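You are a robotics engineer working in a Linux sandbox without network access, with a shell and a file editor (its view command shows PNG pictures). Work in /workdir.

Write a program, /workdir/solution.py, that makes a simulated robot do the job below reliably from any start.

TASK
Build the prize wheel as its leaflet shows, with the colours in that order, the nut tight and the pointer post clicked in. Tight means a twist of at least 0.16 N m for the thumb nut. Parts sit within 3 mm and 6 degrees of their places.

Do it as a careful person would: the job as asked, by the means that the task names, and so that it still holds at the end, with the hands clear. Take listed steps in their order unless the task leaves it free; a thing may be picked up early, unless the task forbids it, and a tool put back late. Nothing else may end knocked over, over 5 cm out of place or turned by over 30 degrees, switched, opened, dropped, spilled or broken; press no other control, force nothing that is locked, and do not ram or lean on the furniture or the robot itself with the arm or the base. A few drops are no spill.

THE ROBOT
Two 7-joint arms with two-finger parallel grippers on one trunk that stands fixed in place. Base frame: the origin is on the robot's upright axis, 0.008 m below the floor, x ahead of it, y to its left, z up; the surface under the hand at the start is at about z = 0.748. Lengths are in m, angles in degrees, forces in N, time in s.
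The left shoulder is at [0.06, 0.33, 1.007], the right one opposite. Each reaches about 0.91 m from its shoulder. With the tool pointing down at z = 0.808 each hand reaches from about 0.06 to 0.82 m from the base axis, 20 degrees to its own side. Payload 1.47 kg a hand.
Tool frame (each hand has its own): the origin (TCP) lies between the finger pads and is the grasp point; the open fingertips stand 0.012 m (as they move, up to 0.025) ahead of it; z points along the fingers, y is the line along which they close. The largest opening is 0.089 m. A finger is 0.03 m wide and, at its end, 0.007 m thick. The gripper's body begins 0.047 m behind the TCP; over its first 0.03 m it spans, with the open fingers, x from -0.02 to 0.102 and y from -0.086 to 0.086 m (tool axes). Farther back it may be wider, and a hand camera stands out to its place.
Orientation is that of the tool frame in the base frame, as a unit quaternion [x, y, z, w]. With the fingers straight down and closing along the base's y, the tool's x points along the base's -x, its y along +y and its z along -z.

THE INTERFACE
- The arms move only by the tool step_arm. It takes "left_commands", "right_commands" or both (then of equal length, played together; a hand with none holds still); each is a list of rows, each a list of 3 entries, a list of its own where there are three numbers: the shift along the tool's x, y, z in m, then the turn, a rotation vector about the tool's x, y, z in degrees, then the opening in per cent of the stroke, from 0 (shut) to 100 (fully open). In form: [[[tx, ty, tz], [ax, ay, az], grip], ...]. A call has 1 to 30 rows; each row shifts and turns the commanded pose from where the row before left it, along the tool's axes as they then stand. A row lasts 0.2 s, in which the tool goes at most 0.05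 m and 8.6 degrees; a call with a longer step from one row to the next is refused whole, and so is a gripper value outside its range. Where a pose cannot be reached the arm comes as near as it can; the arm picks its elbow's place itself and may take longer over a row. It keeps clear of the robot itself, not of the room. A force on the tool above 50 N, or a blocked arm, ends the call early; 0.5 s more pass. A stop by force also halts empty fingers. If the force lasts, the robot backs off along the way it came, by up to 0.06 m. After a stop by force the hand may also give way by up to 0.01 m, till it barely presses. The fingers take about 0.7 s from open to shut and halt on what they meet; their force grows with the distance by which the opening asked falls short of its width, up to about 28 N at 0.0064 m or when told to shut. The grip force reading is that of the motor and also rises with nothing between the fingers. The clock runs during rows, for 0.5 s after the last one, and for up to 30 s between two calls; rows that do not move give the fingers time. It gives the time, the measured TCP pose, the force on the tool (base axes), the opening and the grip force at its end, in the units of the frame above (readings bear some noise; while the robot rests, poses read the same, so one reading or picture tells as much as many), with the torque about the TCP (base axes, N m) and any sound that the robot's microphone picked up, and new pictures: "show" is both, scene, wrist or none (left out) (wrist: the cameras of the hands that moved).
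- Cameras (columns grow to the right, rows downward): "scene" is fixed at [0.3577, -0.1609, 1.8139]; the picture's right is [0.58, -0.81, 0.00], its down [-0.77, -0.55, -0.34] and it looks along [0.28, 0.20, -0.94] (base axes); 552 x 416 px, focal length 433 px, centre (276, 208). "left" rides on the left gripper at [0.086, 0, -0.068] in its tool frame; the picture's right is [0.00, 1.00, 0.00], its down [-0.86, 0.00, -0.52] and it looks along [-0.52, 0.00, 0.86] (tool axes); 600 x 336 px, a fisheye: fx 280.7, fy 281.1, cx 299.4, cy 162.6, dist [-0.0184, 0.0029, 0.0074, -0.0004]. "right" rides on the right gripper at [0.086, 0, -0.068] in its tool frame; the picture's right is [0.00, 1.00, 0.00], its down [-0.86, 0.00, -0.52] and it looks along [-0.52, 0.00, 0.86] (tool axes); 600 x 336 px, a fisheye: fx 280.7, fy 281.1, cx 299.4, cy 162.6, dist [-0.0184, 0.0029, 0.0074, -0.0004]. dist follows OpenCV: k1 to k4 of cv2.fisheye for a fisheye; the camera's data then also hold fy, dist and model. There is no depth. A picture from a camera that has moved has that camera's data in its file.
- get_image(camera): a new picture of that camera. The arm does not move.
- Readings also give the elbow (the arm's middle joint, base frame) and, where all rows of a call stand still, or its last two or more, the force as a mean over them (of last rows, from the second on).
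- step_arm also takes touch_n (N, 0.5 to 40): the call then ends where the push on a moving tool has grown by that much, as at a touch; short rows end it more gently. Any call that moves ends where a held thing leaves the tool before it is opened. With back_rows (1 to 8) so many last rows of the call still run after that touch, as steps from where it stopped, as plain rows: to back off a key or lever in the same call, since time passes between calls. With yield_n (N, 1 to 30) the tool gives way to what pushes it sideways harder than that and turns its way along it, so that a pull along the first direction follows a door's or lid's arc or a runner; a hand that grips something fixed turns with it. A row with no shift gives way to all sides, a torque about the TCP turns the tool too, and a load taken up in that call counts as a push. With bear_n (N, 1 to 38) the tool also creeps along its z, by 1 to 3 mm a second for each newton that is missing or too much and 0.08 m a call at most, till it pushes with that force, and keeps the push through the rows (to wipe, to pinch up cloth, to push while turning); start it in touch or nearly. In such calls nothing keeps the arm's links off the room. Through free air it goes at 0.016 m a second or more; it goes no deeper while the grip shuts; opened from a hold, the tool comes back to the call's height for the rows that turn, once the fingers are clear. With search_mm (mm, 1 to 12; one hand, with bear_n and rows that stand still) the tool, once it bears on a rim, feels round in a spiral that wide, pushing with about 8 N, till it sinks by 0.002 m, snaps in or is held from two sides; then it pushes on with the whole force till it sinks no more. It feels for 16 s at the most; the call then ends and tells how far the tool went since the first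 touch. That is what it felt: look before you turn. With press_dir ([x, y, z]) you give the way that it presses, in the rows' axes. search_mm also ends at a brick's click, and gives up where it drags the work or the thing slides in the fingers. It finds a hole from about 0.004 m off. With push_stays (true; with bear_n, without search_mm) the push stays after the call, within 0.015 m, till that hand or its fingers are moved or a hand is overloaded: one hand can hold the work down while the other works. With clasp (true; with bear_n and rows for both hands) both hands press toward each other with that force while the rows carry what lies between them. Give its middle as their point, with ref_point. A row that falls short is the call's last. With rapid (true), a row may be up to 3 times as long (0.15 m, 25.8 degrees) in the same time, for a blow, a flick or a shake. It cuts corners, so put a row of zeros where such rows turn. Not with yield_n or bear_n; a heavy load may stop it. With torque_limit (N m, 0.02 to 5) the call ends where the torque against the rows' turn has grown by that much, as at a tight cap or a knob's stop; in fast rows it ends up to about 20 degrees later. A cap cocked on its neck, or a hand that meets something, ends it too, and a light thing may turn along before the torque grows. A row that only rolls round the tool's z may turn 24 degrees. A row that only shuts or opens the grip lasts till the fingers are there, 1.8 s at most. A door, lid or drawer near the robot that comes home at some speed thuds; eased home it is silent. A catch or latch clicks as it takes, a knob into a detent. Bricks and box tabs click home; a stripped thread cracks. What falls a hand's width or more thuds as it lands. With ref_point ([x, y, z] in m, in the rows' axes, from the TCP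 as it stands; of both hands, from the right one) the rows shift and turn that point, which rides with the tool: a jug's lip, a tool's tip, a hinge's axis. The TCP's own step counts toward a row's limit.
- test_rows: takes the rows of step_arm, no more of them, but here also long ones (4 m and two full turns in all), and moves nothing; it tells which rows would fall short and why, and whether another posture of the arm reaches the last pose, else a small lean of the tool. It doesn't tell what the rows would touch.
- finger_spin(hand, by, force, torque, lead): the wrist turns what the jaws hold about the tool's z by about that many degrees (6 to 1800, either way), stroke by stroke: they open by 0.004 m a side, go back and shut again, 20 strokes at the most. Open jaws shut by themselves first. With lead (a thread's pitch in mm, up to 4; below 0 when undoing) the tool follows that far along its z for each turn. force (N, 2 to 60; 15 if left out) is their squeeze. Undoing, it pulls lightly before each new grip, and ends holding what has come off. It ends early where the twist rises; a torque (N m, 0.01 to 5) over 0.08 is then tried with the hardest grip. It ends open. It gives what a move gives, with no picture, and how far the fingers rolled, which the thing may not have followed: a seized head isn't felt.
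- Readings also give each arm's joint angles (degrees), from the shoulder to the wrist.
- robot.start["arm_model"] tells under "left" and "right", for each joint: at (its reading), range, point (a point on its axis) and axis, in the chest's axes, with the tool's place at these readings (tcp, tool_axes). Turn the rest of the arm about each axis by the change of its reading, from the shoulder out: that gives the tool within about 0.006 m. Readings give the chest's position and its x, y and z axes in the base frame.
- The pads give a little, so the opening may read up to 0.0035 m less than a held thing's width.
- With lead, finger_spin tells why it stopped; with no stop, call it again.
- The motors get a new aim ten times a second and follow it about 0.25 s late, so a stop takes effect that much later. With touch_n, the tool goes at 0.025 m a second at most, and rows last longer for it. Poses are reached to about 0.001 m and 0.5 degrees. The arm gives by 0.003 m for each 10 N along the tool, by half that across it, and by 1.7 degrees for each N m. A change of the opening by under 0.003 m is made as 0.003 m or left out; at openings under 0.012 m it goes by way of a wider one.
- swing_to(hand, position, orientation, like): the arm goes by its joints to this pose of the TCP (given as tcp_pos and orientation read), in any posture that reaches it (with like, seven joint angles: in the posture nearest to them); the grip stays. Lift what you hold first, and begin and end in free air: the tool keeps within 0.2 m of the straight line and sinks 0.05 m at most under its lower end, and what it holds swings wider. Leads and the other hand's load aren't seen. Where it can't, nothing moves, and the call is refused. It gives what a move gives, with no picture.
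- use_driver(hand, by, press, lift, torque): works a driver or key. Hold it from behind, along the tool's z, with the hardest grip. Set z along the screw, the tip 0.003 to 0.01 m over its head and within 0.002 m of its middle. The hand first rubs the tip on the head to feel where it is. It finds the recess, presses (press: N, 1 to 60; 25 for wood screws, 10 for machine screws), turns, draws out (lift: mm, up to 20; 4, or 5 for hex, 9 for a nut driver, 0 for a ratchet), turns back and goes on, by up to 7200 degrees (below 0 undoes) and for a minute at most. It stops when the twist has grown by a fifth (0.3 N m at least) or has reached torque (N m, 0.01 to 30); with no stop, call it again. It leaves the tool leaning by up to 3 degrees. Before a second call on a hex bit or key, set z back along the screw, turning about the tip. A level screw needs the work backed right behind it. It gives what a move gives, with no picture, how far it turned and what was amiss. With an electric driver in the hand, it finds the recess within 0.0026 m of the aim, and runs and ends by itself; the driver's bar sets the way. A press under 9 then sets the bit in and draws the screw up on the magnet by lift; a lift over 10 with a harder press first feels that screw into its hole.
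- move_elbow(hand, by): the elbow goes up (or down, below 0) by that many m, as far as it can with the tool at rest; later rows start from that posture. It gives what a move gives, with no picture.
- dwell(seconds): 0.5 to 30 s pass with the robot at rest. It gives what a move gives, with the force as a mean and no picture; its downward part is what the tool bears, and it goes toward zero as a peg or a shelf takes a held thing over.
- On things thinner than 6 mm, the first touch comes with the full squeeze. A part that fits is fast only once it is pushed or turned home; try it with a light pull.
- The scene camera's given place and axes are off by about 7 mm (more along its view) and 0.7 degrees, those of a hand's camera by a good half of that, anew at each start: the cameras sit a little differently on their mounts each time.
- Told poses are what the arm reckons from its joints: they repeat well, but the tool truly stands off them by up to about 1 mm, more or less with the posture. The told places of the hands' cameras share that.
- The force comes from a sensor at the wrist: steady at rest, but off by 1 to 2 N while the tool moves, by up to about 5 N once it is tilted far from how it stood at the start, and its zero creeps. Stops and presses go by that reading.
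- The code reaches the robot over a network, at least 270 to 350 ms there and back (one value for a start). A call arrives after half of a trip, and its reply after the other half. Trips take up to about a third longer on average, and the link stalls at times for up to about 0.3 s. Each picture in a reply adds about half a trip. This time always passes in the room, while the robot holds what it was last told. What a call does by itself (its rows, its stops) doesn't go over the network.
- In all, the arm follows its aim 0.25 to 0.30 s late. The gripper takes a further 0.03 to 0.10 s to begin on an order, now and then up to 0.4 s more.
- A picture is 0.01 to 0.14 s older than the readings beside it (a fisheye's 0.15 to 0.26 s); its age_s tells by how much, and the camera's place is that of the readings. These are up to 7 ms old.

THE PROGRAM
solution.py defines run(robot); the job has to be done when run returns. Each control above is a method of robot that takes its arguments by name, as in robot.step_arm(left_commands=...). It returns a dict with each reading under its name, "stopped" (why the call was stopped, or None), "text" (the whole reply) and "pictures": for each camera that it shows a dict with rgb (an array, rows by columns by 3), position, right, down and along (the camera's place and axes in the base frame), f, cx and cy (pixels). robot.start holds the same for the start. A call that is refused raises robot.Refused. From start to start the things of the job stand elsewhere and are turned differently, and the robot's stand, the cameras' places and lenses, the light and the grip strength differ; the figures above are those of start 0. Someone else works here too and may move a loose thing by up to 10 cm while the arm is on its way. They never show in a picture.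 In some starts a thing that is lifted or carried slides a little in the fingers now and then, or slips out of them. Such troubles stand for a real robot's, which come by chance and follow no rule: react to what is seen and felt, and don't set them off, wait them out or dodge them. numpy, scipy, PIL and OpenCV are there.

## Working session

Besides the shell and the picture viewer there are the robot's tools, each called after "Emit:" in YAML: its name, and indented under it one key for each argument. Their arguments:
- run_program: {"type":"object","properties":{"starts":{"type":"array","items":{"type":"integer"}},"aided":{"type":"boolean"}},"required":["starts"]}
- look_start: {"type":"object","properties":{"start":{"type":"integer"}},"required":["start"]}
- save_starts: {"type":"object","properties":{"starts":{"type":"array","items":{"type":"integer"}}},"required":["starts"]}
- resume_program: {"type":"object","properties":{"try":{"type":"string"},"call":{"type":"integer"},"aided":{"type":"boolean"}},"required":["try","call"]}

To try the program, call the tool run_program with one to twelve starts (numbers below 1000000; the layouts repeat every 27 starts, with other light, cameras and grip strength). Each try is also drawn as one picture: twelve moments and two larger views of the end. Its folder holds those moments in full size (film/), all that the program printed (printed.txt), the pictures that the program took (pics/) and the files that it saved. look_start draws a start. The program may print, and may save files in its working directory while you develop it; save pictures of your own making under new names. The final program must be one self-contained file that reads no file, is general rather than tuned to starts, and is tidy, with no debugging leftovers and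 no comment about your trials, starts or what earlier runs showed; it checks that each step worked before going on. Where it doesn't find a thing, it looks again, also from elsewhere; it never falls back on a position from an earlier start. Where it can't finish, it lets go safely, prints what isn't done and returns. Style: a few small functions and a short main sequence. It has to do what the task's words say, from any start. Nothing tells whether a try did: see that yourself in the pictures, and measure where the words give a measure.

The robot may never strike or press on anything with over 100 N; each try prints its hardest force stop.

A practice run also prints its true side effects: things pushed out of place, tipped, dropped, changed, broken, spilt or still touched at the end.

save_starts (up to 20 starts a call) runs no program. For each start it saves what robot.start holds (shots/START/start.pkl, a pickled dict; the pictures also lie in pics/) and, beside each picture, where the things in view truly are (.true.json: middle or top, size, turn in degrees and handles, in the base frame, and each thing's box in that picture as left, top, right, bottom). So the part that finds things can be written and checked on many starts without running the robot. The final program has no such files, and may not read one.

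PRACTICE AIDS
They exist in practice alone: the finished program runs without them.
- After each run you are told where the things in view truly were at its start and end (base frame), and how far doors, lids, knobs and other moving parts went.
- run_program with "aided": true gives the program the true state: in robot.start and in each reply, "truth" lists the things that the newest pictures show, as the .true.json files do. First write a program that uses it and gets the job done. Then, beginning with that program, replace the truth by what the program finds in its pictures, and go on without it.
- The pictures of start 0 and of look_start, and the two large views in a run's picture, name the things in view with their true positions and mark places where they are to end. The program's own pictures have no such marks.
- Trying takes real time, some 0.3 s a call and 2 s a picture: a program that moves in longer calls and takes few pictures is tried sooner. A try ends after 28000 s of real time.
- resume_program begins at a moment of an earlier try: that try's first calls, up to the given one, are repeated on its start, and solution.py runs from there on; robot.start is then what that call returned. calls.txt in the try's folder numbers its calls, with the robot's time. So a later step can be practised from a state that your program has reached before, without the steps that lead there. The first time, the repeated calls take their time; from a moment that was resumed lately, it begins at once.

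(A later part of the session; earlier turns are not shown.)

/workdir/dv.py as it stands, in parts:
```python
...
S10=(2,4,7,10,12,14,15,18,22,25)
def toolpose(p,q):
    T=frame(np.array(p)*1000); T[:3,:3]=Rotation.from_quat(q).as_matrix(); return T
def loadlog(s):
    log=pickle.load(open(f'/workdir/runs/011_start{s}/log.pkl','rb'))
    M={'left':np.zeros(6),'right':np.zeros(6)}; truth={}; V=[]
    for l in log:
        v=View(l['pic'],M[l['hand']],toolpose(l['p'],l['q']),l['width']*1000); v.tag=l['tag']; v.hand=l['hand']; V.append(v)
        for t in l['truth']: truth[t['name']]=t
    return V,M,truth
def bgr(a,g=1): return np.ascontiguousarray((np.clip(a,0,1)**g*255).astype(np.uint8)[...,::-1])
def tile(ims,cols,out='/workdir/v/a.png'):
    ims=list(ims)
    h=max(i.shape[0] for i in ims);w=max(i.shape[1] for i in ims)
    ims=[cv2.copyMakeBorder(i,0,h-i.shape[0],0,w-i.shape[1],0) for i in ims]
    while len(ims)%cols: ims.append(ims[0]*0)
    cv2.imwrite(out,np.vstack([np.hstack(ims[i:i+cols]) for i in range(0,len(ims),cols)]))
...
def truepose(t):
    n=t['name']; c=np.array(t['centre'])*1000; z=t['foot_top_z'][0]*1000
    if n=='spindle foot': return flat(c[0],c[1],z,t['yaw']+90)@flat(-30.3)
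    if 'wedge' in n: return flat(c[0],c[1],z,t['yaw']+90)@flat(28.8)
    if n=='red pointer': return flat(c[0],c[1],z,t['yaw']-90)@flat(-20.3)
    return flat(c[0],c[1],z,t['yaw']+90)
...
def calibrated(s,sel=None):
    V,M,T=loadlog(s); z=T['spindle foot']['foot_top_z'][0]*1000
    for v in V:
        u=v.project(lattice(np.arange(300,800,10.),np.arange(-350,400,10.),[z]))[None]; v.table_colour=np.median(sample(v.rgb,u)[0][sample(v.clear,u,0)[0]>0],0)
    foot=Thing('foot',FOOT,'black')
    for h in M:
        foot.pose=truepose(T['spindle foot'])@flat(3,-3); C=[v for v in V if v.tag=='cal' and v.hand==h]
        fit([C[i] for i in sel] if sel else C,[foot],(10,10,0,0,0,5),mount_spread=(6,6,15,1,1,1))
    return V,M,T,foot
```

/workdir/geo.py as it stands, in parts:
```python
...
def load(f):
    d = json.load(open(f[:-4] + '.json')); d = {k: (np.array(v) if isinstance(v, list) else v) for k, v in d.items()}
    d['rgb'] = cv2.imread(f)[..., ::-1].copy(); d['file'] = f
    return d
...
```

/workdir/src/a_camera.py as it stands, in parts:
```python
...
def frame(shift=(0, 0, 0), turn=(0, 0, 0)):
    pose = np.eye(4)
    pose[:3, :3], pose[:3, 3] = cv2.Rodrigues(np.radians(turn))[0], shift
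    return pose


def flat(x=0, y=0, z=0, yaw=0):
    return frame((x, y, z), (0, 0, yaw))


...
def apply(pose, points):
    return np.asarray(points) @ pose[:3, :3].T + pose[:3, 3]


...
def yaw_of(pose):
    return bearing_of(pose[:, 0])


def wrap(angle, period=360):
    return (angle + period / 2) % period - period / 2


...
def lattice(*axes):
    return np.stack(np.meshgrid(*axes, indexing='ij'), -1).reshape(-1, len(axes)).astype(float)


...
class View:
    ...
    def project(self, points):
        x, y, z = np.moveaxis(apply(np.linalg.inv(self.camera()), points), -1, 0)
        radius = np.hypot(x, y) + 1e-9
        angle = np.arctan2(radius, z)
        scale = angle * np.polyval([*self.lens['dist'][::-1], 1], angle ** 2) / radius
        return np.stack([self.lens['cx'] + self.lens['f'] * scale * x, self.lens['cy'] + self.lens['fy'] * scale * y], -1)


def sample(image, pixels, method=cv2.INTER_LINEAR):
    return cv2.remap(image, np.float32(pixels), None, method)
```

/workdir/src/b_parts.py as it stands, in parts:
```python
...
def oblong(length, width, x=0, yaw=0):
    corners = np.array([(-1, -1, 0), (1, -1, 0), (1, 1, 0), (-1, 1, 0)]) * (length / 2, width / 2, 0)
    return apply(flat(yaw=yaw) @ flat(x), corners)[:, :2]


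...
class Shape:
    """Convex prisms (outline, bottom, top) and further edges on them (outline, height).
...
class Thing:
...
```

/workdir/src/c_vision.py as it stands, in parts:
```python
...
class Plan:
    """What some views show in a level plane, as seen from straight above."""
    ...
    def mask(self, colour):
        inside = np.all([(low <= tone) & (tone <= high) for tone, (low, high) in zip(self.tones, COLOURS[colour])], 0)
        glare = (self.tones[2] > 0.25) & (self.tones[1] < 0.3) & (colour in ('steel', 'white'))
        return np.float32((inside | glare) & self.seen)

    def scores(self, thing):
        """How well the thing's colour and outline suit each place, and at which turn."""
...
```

View /workdir/v/a.png

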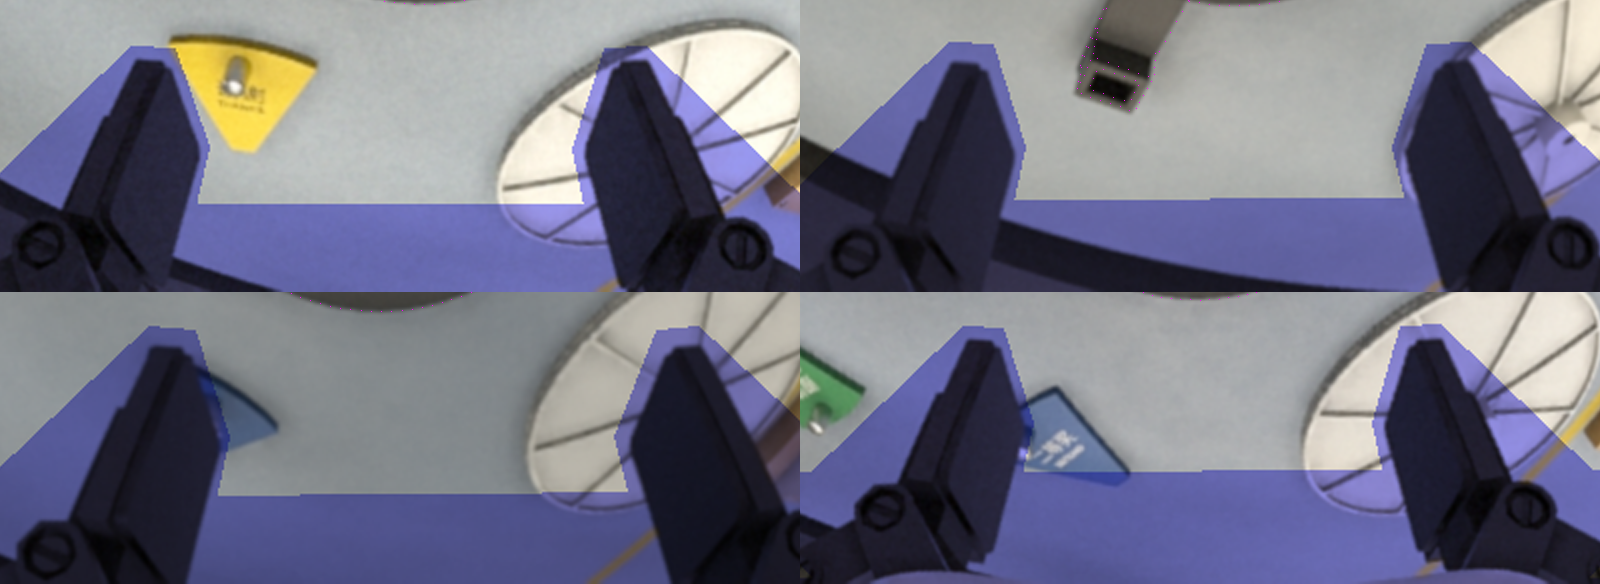

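```bash
cd /workdir && cat > t.py <<'E'
from dv import *
for s in (2,25):
    log=pickle.load(open(f'/workdir/runs/011_start{s}/log.pkl','rb')); V,M,T=loadlog(s)
    for h in M:
        X=[np.linalg.inv(toolpose(l['p'],l['q']))@v.told for l,v in zip(log,V) if v.hand==h]
        print(s,h); print(np.array([[*x[:3,3],*Rotation.from_matrix(X[0][:3,:3].T@x[:3,:3]).as_rotvec(degrees=True)] for x in X]).T)
    if s==2: print(np.array([toolpose(l['p'],l['q'])[:3,:3]@((np.linalg.inv(toolpose(l['p'],l['q']))@v.told)[:3,3]-(86,0,-68)) for l,v in zip(log,V)]).T, log[0]['q'],log[0]['p'])
E
python t.py
```

```text
2 left
[[ 85.87  85.91  85.77  85.66  86.02  86.07  85.88  86.    85.89  85.91]
 [  0.3    0.27  -0.18   0.34   0.08   0.28   0.6    0.35   0.07   0.38]
 [-67.33 -67.54 -67.33 -67.63 -67.55 -67.63 -67.2  -67.53 -67.69 -67.46]
 [ -0.     0.02  -0.01   0.03  -0.11  -0.04   0.     0.07   0.04  -0.07]
 [ -0.    -0.04   0.05  -0.12  -0.08  -0.11  -0.03  -0.07   0.01  -0.01]
 [  0.    -0.02  -0.04   0.01  -0.11  -0.09  -0.08  -0.11  -0.07  -0.03]]
2 right
[[ 86.6   86.32  86.8   86.44  86.52  86.81  86.63  86.53  86.11  86.22  86.46  86.25]
 [ -1.61  -1.36  -1.37  -1.49  -1.42  -1.24  -1.04  -1.03  -1.02  -1.5   -1.42  -1.24]
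 [-66.19 -66.46 -66.43 -66.3  -66.34 -66.6  -66.5  -66.36 -66.38 -66.17 -66.56 -66.54]
 [  0.    -0.04  -0.03   0.     0.04   0.    -0.01  -0.01  -0.03  -0.04  -0.04   0.1 ]
 [  0.    -0.08  -0.05  -0.11  -0.15  -0.15  -0.05  -0.1   -0.12  -0.03  -0.02  -0.04]
 [  0.     0.    -0.05  -0.05  -0.06   0.03   0.03   0.03  -0.05  -0.    -0.     0.03]]
[[ 0.92  0.88  1.56  0.22  1.21  1.43  0.18  0.68 -1.01 -0.89 -0.35  0.16 -0.01  0.08  0.2  -0.36 -0.04 -0.29 -0.47 -0.06 -0.06  0.39]
 [ 1.61  1.37  1.36  1.71 -0.9   0.38  1.2   1.41  0.15 -1.24 -1.09  1.29 -0.3  -0.27  0.18 -0.14  0.07 -0.01 -0.39 -0.4  -0.11 -0.08]
 [-1.67 -1.3  -0.82 -1.53 -1.66 -1.4  -1.5  -1.26 -1.62 -1.83 -1.74 -1.43 -0.68 -0.46 -0.68 -0.47 -0.45 -0.37 -0.8  -0.43 -0.31 -0.54]] [ 1.   -0.    0.09 -0.  ] [ 0.46 -0.24  1.08]
25 left
[[ 83.39  83.43  83.27  83.11  83.53  83.51  83.62  83.35  83.43  83.32]
 [  0.08   0.32   0.07   0.07   0.1    0.09   0.1    0.18   0.3    0.03]
 [-63.61 -63.57 -63.76 -63.42 -63.56 -63.36 -63.39 -63.45 -63.47 -63.48]
 [  0.    -0.08  -0.06  -0.06  -0.16  -0.11  -0.11  -0.09  -0.03  -0.08]
 [ -0.     0.05   0.06   0.09   0.15   0.14  -0.02   0.03   0.08   0.17]
 [  0.    -0.03   0.02  -0.07   0.09   0.02  -0.04  -0.04   0.05   0.09]]
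25 right
[[ 86.41  86.69  86.8   86.19  86.32  86.42  86.35  86.53  86.71  86.75  86.27  86.16]
 [ -1.29  -1.28  -1.33  -1.39  -1.37  -1.58  -1.5   -1.55  -1.27  -1.17  -1.26  -1.37]
 [-66.33 -66.35 -66.53 -66.1  -66.59 -66.77 -66.37 -66.65 -66.38 -66.55 -66.65 -66.43]
 [ -0.    -0.05  -0.04  -0.02  -0.04   0.03   0.03   0.03  -0.04  -0.11  -0.02   0.  ]
 [ -0.     0.05   0.02   0.02   0.03   0.02  -0.     0.07   0.05   0.03   0.06   0.03]
 [ -0.     0.    -0.02   0.04  -0.    -0.09   0.01   0.07  -0.02   0.07   0.05   0.03]]
```

```bash
cd /workdir && sed -i "s/C=\[v for v in V if v.tag=='cal' and v.hand==h\]/C=[v for v in V if v.tag in('cal','survey') and v.hand==h]/" dv.py && cat > t.py <<'E'
from dv import *
ims=[];ims2=[]
for s in S10:
    V,M,T,foot=calibrated(s); z=foot.pose[2,3]
    SV=[v for v in V if v.tag=='survey']; pl=Plan(SV,(640,50,z+8),(400,560))
    m=cv2.morphologyEx(np.uint8(pl.mask('table')),cv2.MORPH_OPEN,np.ones((7,7)))
    n,lab,st,_=cv2.connectedComponentsWithStats(m); k=1+st[1:,4].argmax()
    hull=cv2.approxPolyDP(cv2.convexHull(np.float32(pl.points[lab==k][:,:2])),4,True)[:,0]
    im=np.dstack([(lab==k)*255,pl.mask('white')*255,m*128]).astype(np.uint8).copy()
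    cv2.polylines(im,[np.int32((hull-pl.points[0,0,:2])[:,::-1]/2)],True,(0,0,255),1); ims.append(im[::-1,::-1])
    th=Thing('s',Shape([(oblong(24,424,-80),0,1)]),'white'); sc,tu=pl.scores(Thing('s',Shape([(oblong(24,424),0,1)],period=180),'white'))
    i=np.unravel_index(sc.argmax(),sc.shape); L=Thing('l',LEAFLET,'white'); L.pose=flat(*pl.points[i][:2],z,wrap(tu[i],180))@flat(80); tp=truepose(T['prize wheel leaflet'])
    d=np.linalg.norm(pl.points[...,:2]-pl.points[i][:2],axis=2)
    print(s,round(sc[i],2),round(sc[d>200].max(),2),(L.pose-tp)[:2,3],end=' ')
    q=fit(SV,[L],(10,25,0,0,0,4)); print(round(q,2),(L.pose-tp)[:2,3],round(wrap(yaw_of(L.pose)-yaw_of(tp)),1),end=' '); p=L.pose
    v=[v for v in V if v.tag=='leaflet'][0]
    S=p@flat(-96)@frame(turn=(0,-63.2,0)); P=apply(S,lattice(np.arange(120,-10,-1),np.arange(-20,-220,-1),[0])).reshape(130,200,3)
    ims2+=[bgr(sample(v.rgb,v.project(P))),bgr(sample(SV[2].rgb,SV[2].project(P)))]
    q=fit(SV+[v],[L],(3,3,0,0,3,1),pivot=p@flat(-96)); print(round(q,2),Rotation.from_matrix((np.linalg.inv(p)@L.pose)[:3,:3]).as_rotvec(degrees=True),T['prize wheel leaflet']['size'])
tile([cv2.resize(i,None,fx=.55,fy=.55,interpolation=cv2.INTER_AREA) for i in ims],5); tile(ims2,8,'v/b.png')
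E
python t.py
```

```text
2 0.31 0.24 [-7.  4.] 0.72 [2.5  0.71] -0.5 0.66 [ 0.    0.97 -0.05] [0.42, 0.193, 0.265]
4 0.37 0.31 [-254.64  556.56] 0.44 [-258.37  549.91] 87.4 0.45 [0.   5.4  0.02] [0.42, 0.193, 0.265]
7 0.31 0.29 [-7. -2.] 0.72 [1.04 0.03] -0.1 0.64 [ 0.   -0.   -0.01] [0.42, 0.193, 0.265]
10 0.32 0.26 [-6.44 -1.36] 0.75 [ 1.28 -0.35] -0.6 0.74 [-0.    3.12 -0.04] [0.42, 0.193, 0.265]
12 0.33 0.32 [-259.64  368.44] 0.13 [-254.43  356.59] -93.8 0.13 [ 0.01  2.08 -0.7 ] [0.42, 0.193, 0.265]
14 0.48 0.47 [-108.64  560.56] 0.4 [-153.11  557.72] 89.7 0.41 [ 0.   -1.51  0.01] [0.42, 0.193, 0.265]
15 0.42 0.37 [-3.  4.] 0.69 [1.06 0.43] 0.2 0.63 [-0.    0.72  0.02] [0.42, 0.193, 0.265]
18 0.38 0.26 [-5.44  5.36] 0.69 [ 1.15 -1.  ] -0.1 0.66 [-0.   -1.95  0.04] [0.42, 0.193, 0.265]
22 0.43 0.35 [-288.64  374.44] 0.23 [-307.45  345.57] -88.3 0.27 [-0.   -1.8  -0.38] [0.42, 0.193, 0.265]
25 0.28 0.27 [ 61.02 692.28] 0.15 [ 69.15 699.36] -50.7 0.16 [ 0.   -1.97  0.64] [0.42, 0.193, 0.265]
```

View /workdir/v/a.png

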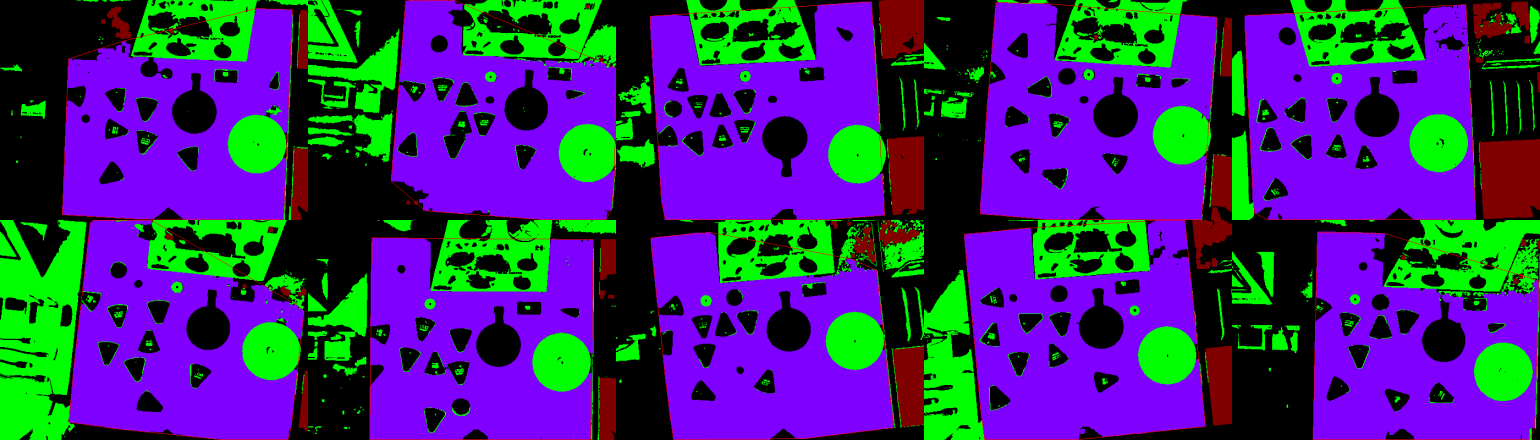

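View /workdir/v/b.png

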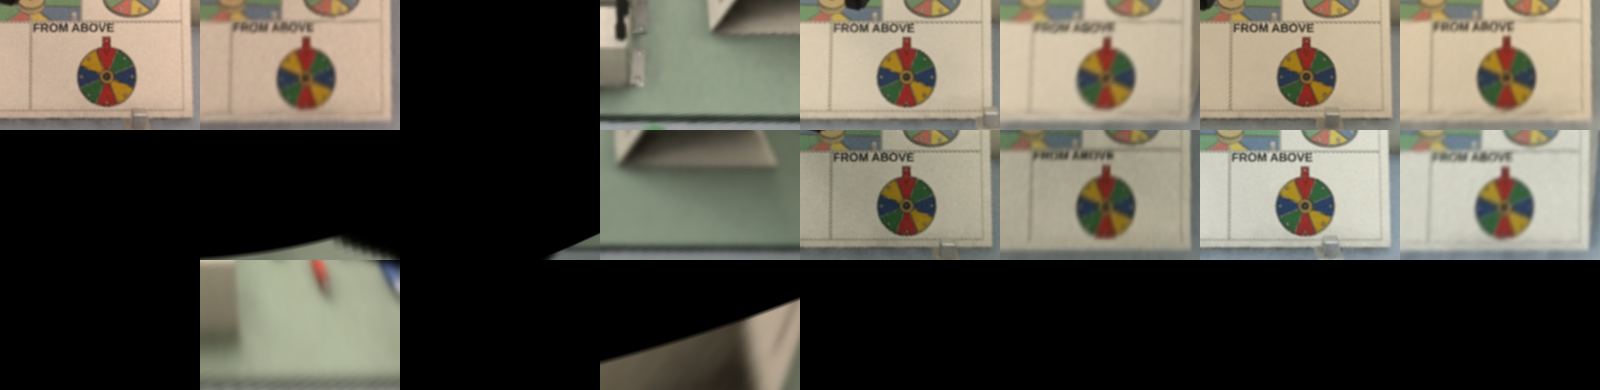

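```bash
cd /workdir && ls runs/009_start0/film; python - <<'E'
import cv2,glob,numpy as np
f=sorted(glob.glob('/workdir/runs/009_start0/film/*.png'))
ims=[cv2.imread(x) for x in f]; print([i.shape for i in ims])
sel=[ims[i] for i in (2,4,6,9)]
cv2.imwrite('/workdir/v/a.png',np.vstack([np.hstack(sel[:2]),np.hstack(sel[2:])]))
E
```

```text
00_0s.png
01_16s.png
02_40s.png
03_62s.png
04_88s.png
05_106s.png
06_138s.png
07_167s.png
08_209s.png
09_255s.png
10_318s.png
11_362s.png
[(400, 640, 3), (400, 640, 3), (400, 640, 3), (400, 640, 3), (400, 640, 3), (400, 640, 3), (400, 640, 3), (400, 640, 3), (400, 640, 3), (400, 640, 3), (400, 640, 3), (400, 640, 3)]
```

View /workdir/v/a.png

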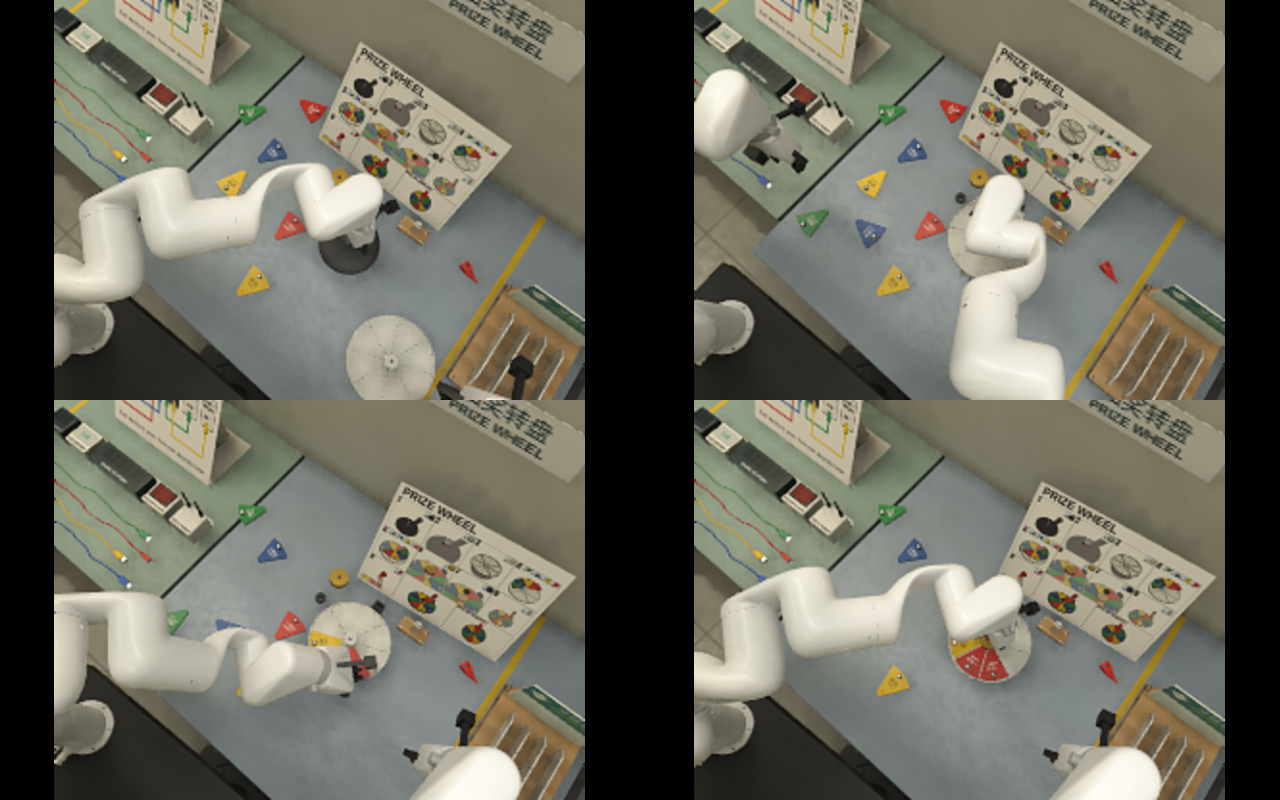

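```bash
cd /workdir && grep -n "finger_spin\|search" -m12 runs/010_start0/calls.txt | cut -c1-260; sed -n 1,60p runs/010_start0/solution.py | grep -c . ; tail -28 runs/010_start0/solution.py; cut -c1-420 runs/010_start0/printed.txt | tail -24
```

```text
164:164 310.7 s finger_spin
166:166 361.2 s finger_spin
168:168 405.6 s finger_spin
59
    az = np.arctan2(f[1], f[0]); out = np.array([np.cos(az), np.sin(az), 0])
    u = out - z * (out @ z); u /= np.linalg.norm(u); w = f - 0.076 * u
    d = min(np.linalg.norm(w), 0.648)
    bend = np.degrees(np.arccos((d * d - .2977**2 - .3512**2) / (2 * .2977 * .3512)))
    j2 = np.degrees(np.arctan2(w @ out, w[2]) - np.arccos((d * d + .2977**2 - .3512**2) / (2 * d * .2977))) - 10.16
    x = R.apply([1, 0, 0]); rel = np.degrees(np.arctan2(np.cross(u, x) @ -z, u @ x))
    s = 1 if hand == 'left' else -1
    return [float(v) for v in (-s * np.degrees(az), j2, 0, bend + 22.9, 0, 180 - np.degrees(np.arctan2(z @ out, -z[2])) - j2 - bend - 22.9, s * rel)]
def swing(A, p, R):
    like = posture(A.hand, p, R); t = A.r['time_s']
    r = A.robot.swing_to(hand=A.hand, position=[float(v) for v in p], orientation=R.as_quat().tolist(), like=like); A.read(r)
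    print('swing', round(r['time_s'] - t, 1), np.round((A.p - p) * 1000, 1), np.round((R.inv() * A.R).as_rotvec(degrees=True), 1), np.round(like), np.round(A.joints), extra(r)[1:])

def run(robot):
    L, R = Arm(robot, 'left'), Arm(robot, 'right')
    def tr(A): print([(t['name'], t['centre'], t['yaw'], t['tilt'], t['foot_top_z']) for t in A.look()['truth'] if t['name'] in ('thumb nut', 'spindle foot', 'ribbed disc')])
    L.grip = 0
    L.step([[[0, 0, -.003], [0, 0, 0], 0]] + [[[0, 0, 0], [0, 0, -15], 0]] * 9)
    say(L, 'search', L.still(3, bear_n=4, search_mm=3)); tr(L); print(L.joints)
    for i in range(4):
        say(L, 'turn', L.step([[[0, 0, 0], [0, 0, 12], 0]] * 6, bear_n=4, torque_limit=0.2)); tr(L)
    print(L.joints)
    say(L, 'pull', L.step([[[0, 0, -.0005], [0, 0, 0], 0]] * 6, touch_n=3)); tr(L)
    say(L, 'bear', L.still(4, bear_n=2))
    for i in range(4):
        r = robot.finger_spin(hand='left', by=720, lead=1.25, torque=0.22); L.read(r); say(L, 'spin', r); tr(L)
        if r['stopped']: break
    release(L, 0.03)
   search 248.1 [ 0.6094 -0.064   0.8429] F [-0.3 -0.9  0.3] T [-0.02, -0.03, 0.01] w 0.0275 28.2 ['the left tool went since the first touch: [-0.0024, 0.0034, -0.0045]', 'stopped in row 3 (left hand): it sank and bears again, or is held from two sides; the commanded pose is now the measured one']
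[('spindle foot', [0.639, -0.067, 0.783], -93.0, 0, [0.748, 0.818]), ('ribbed disc', [0.609, -0.066, 0.788], -94.0, 0, [0.774, 0.801]), ('thumb nut', [0.609, -0.066, 0.821], -54.0, 0, [0.813, 0.83])]
[47.7, 50.7, -20.5, 64.9, 17.2, 67.1, 132.4]
   turn 250.6 [ 0.611  -0.0646  0.8426] F [ 3.  -1.1  2.1] T [0.0, 0.04, 0.03] w 0.0275 27.9 []
[('spindle foot', [0.639, -0.067, 0.783], -93.0, 0, [0.748, 0.818]), ('ribbed disc', [0.609, -0.066, 0.788], -94.0, 0, [0.774, 0.801]), ('thumb nut', [0.609, -0.066, 0.821], -125.0, 0, [0.813, 0.829])]
   turn 253.1 [ 0.6108 -0.0666  0.8421] F [ 3.3 -3.9  2.8] T [-0.06, 0.06, 0.03] w 0.0275 27.8 []
[('spindle foot', [0.639, -0.067, 0.783], -93.0, 0, [0.748, 0.818]), ('ribbed disc', [0.609, -0.066, 0.788], -94.0, 0, [0.774, 0.801]), ('thumb nut', [0.609, -0.066, 0.821], 162.0, 0, [0.813, 0.829])]
   turn 255.5 [ 0.609 -0.067  0.842] F [-4.2  0.1  6. ] T [-0.14, -0.06, 0.01] w 0.0275 27.6 []
[('spindle foot', [0.639, -0.067, 0.783], -93.0, 0, [0.748, 0.818]), ('ribbed disc', [0.609, -0.066, 0.788], -94.0, 0, [0.774, 0.801]), ('thumb nut', [0.609, -0.066, 0.821], 90.0, 0, [0.813, 0.829])]
   turn 257.9 [ 0.608  -0.0654  0.8413] F [-4.1  0.7  3.9] T [0.01, 0.07, 0.03] w 0.0275 28.0 []
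[('spindle foot', [0.639, -0.067, 0.783], -93.0, 0, [0.748, 0.818]), ('ribbed disc', [0.609, -0.066, 0.788], -94.0, 0, [0.774, 0.801]), ('thumb nut', [0.609, -0.066, 0.82], 19.0, 0, [0.812, 0.829])]
[17.8, 53.2, 31.0, 64.5, -25.8, 68.7, -135.6]
   pull 259.8 [ 0.608  -0.0654  0.8413] F [-2.2 -0.8 -0.2] T [-0.03, -0.05, -0.03] w 0.0275 28.1 ["stopped in row 3 (left hand): the force on the tool changed by as much as was asked; the commanded pose now lies on the row's line, as far along as the tool got"]
[('spindle foot', [0.639, -0.067, 0.783], -93.0, 0, [0.748, 0.818]), ('ribbed disc', [0.609, -0.066, 0.788], -94.0, 0, [0.774, 0.801]), ('thumb nut', [0.609, -0.066, 0.82], 19.0, 0, [0.812, 0.829])]
   bear 261.8 [ 0.608  -0.0654  0.8413] F [-4.9 -0.2  2.8] T [-0.01, 0.02, -0.03] w 0.0275 27.3 []
   spin 310.7 [ 0.6097 -0.0659  0.8382] F [-0.6  0.1 -0.7] T [-0.01, -0.09, 0.0] w 0.042 0.0 ['fingers rolled: 720.0', 'strokes: 5']
[('spindle foot', [0.639, -0.067, 0.783], -93.0, 0, [0.748, 0.818]), ('ribbed disc', [0.609, -0.066, 0.788], -94.0, 0, [0.774, 0.801]), ('thumb nut', [0.609, -0.066, 0.818], 18.0, 0, [0.81, 0.826])]
   spin 361.2 [ 0.6091 -0.0639  0.8355] F [-0.7  0.3 -1. ] T [-0.05, -0.11, -0.01] w 0.0416 0.1 ['fingers rolled: 720.0', 'strokes: 5']
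[('spindle foot', [0.639, -0.067, 0.783], -93.0, 0, [0.748, 0.818]), ('ribbed disc', [0.609, -0.066, 0.788], -94.0, 0, [0.774, 0.801]), ('thumb nut', [0.609, -0.066, 0.815], 17.0, 0, [0.807, 0.823])]
   spin 405.6 [ 0.6098 -0.0656  0.8331] F [-0.4  0.3 -1.1] T [-0.05, -0.05, -0.01] w 0.042 0.1 ['fingers rolled: 407.0', 'strokes: 5', 'stopped: the twist at the wrist rose to the torque asked for']
[('spindle foot', [0.639, -0.068, 0.783], -94.0, 0, [0.748, 0.818]), ('ribbed disc', [0.609, -0.066, 0.788], -94.0, 0, [0.774, 0.801]), ('thumb nut', [0.609, -0.066, 0.814], -46.0, 0, [0.806, 0.822])]
   open 407.1 [ 0.6098 -0.0656  0.8332] F [-0.5 -0.1 -1. ] T [0.01, -0.07, -0.01] w 0.042 0.0 []
[('spindle foot', [0.639, -0.068, 0.783], -94.0, 0, [0.748, 0.818]), ('thrust bearing', [0.609, -0.065, 0.769], -177.0, 0, [0.764, 0.774]), ('ribbed disc', [0.609, -0.066, 0.788], -94.0, 0, [0.774, 0.801]), ('red prize wedge', [0.549, -0.062, 0.792], 86.0, 0, [0.779, 0.804]), ('red prize wedge', [0.564, -0.105, 0.792], 131.0, 0, [0.779, 0.804]), ('yellow prize wedge', [0.57, -0.02, 0.792], 41.0, 0, [0.779, 0.804]), (
```

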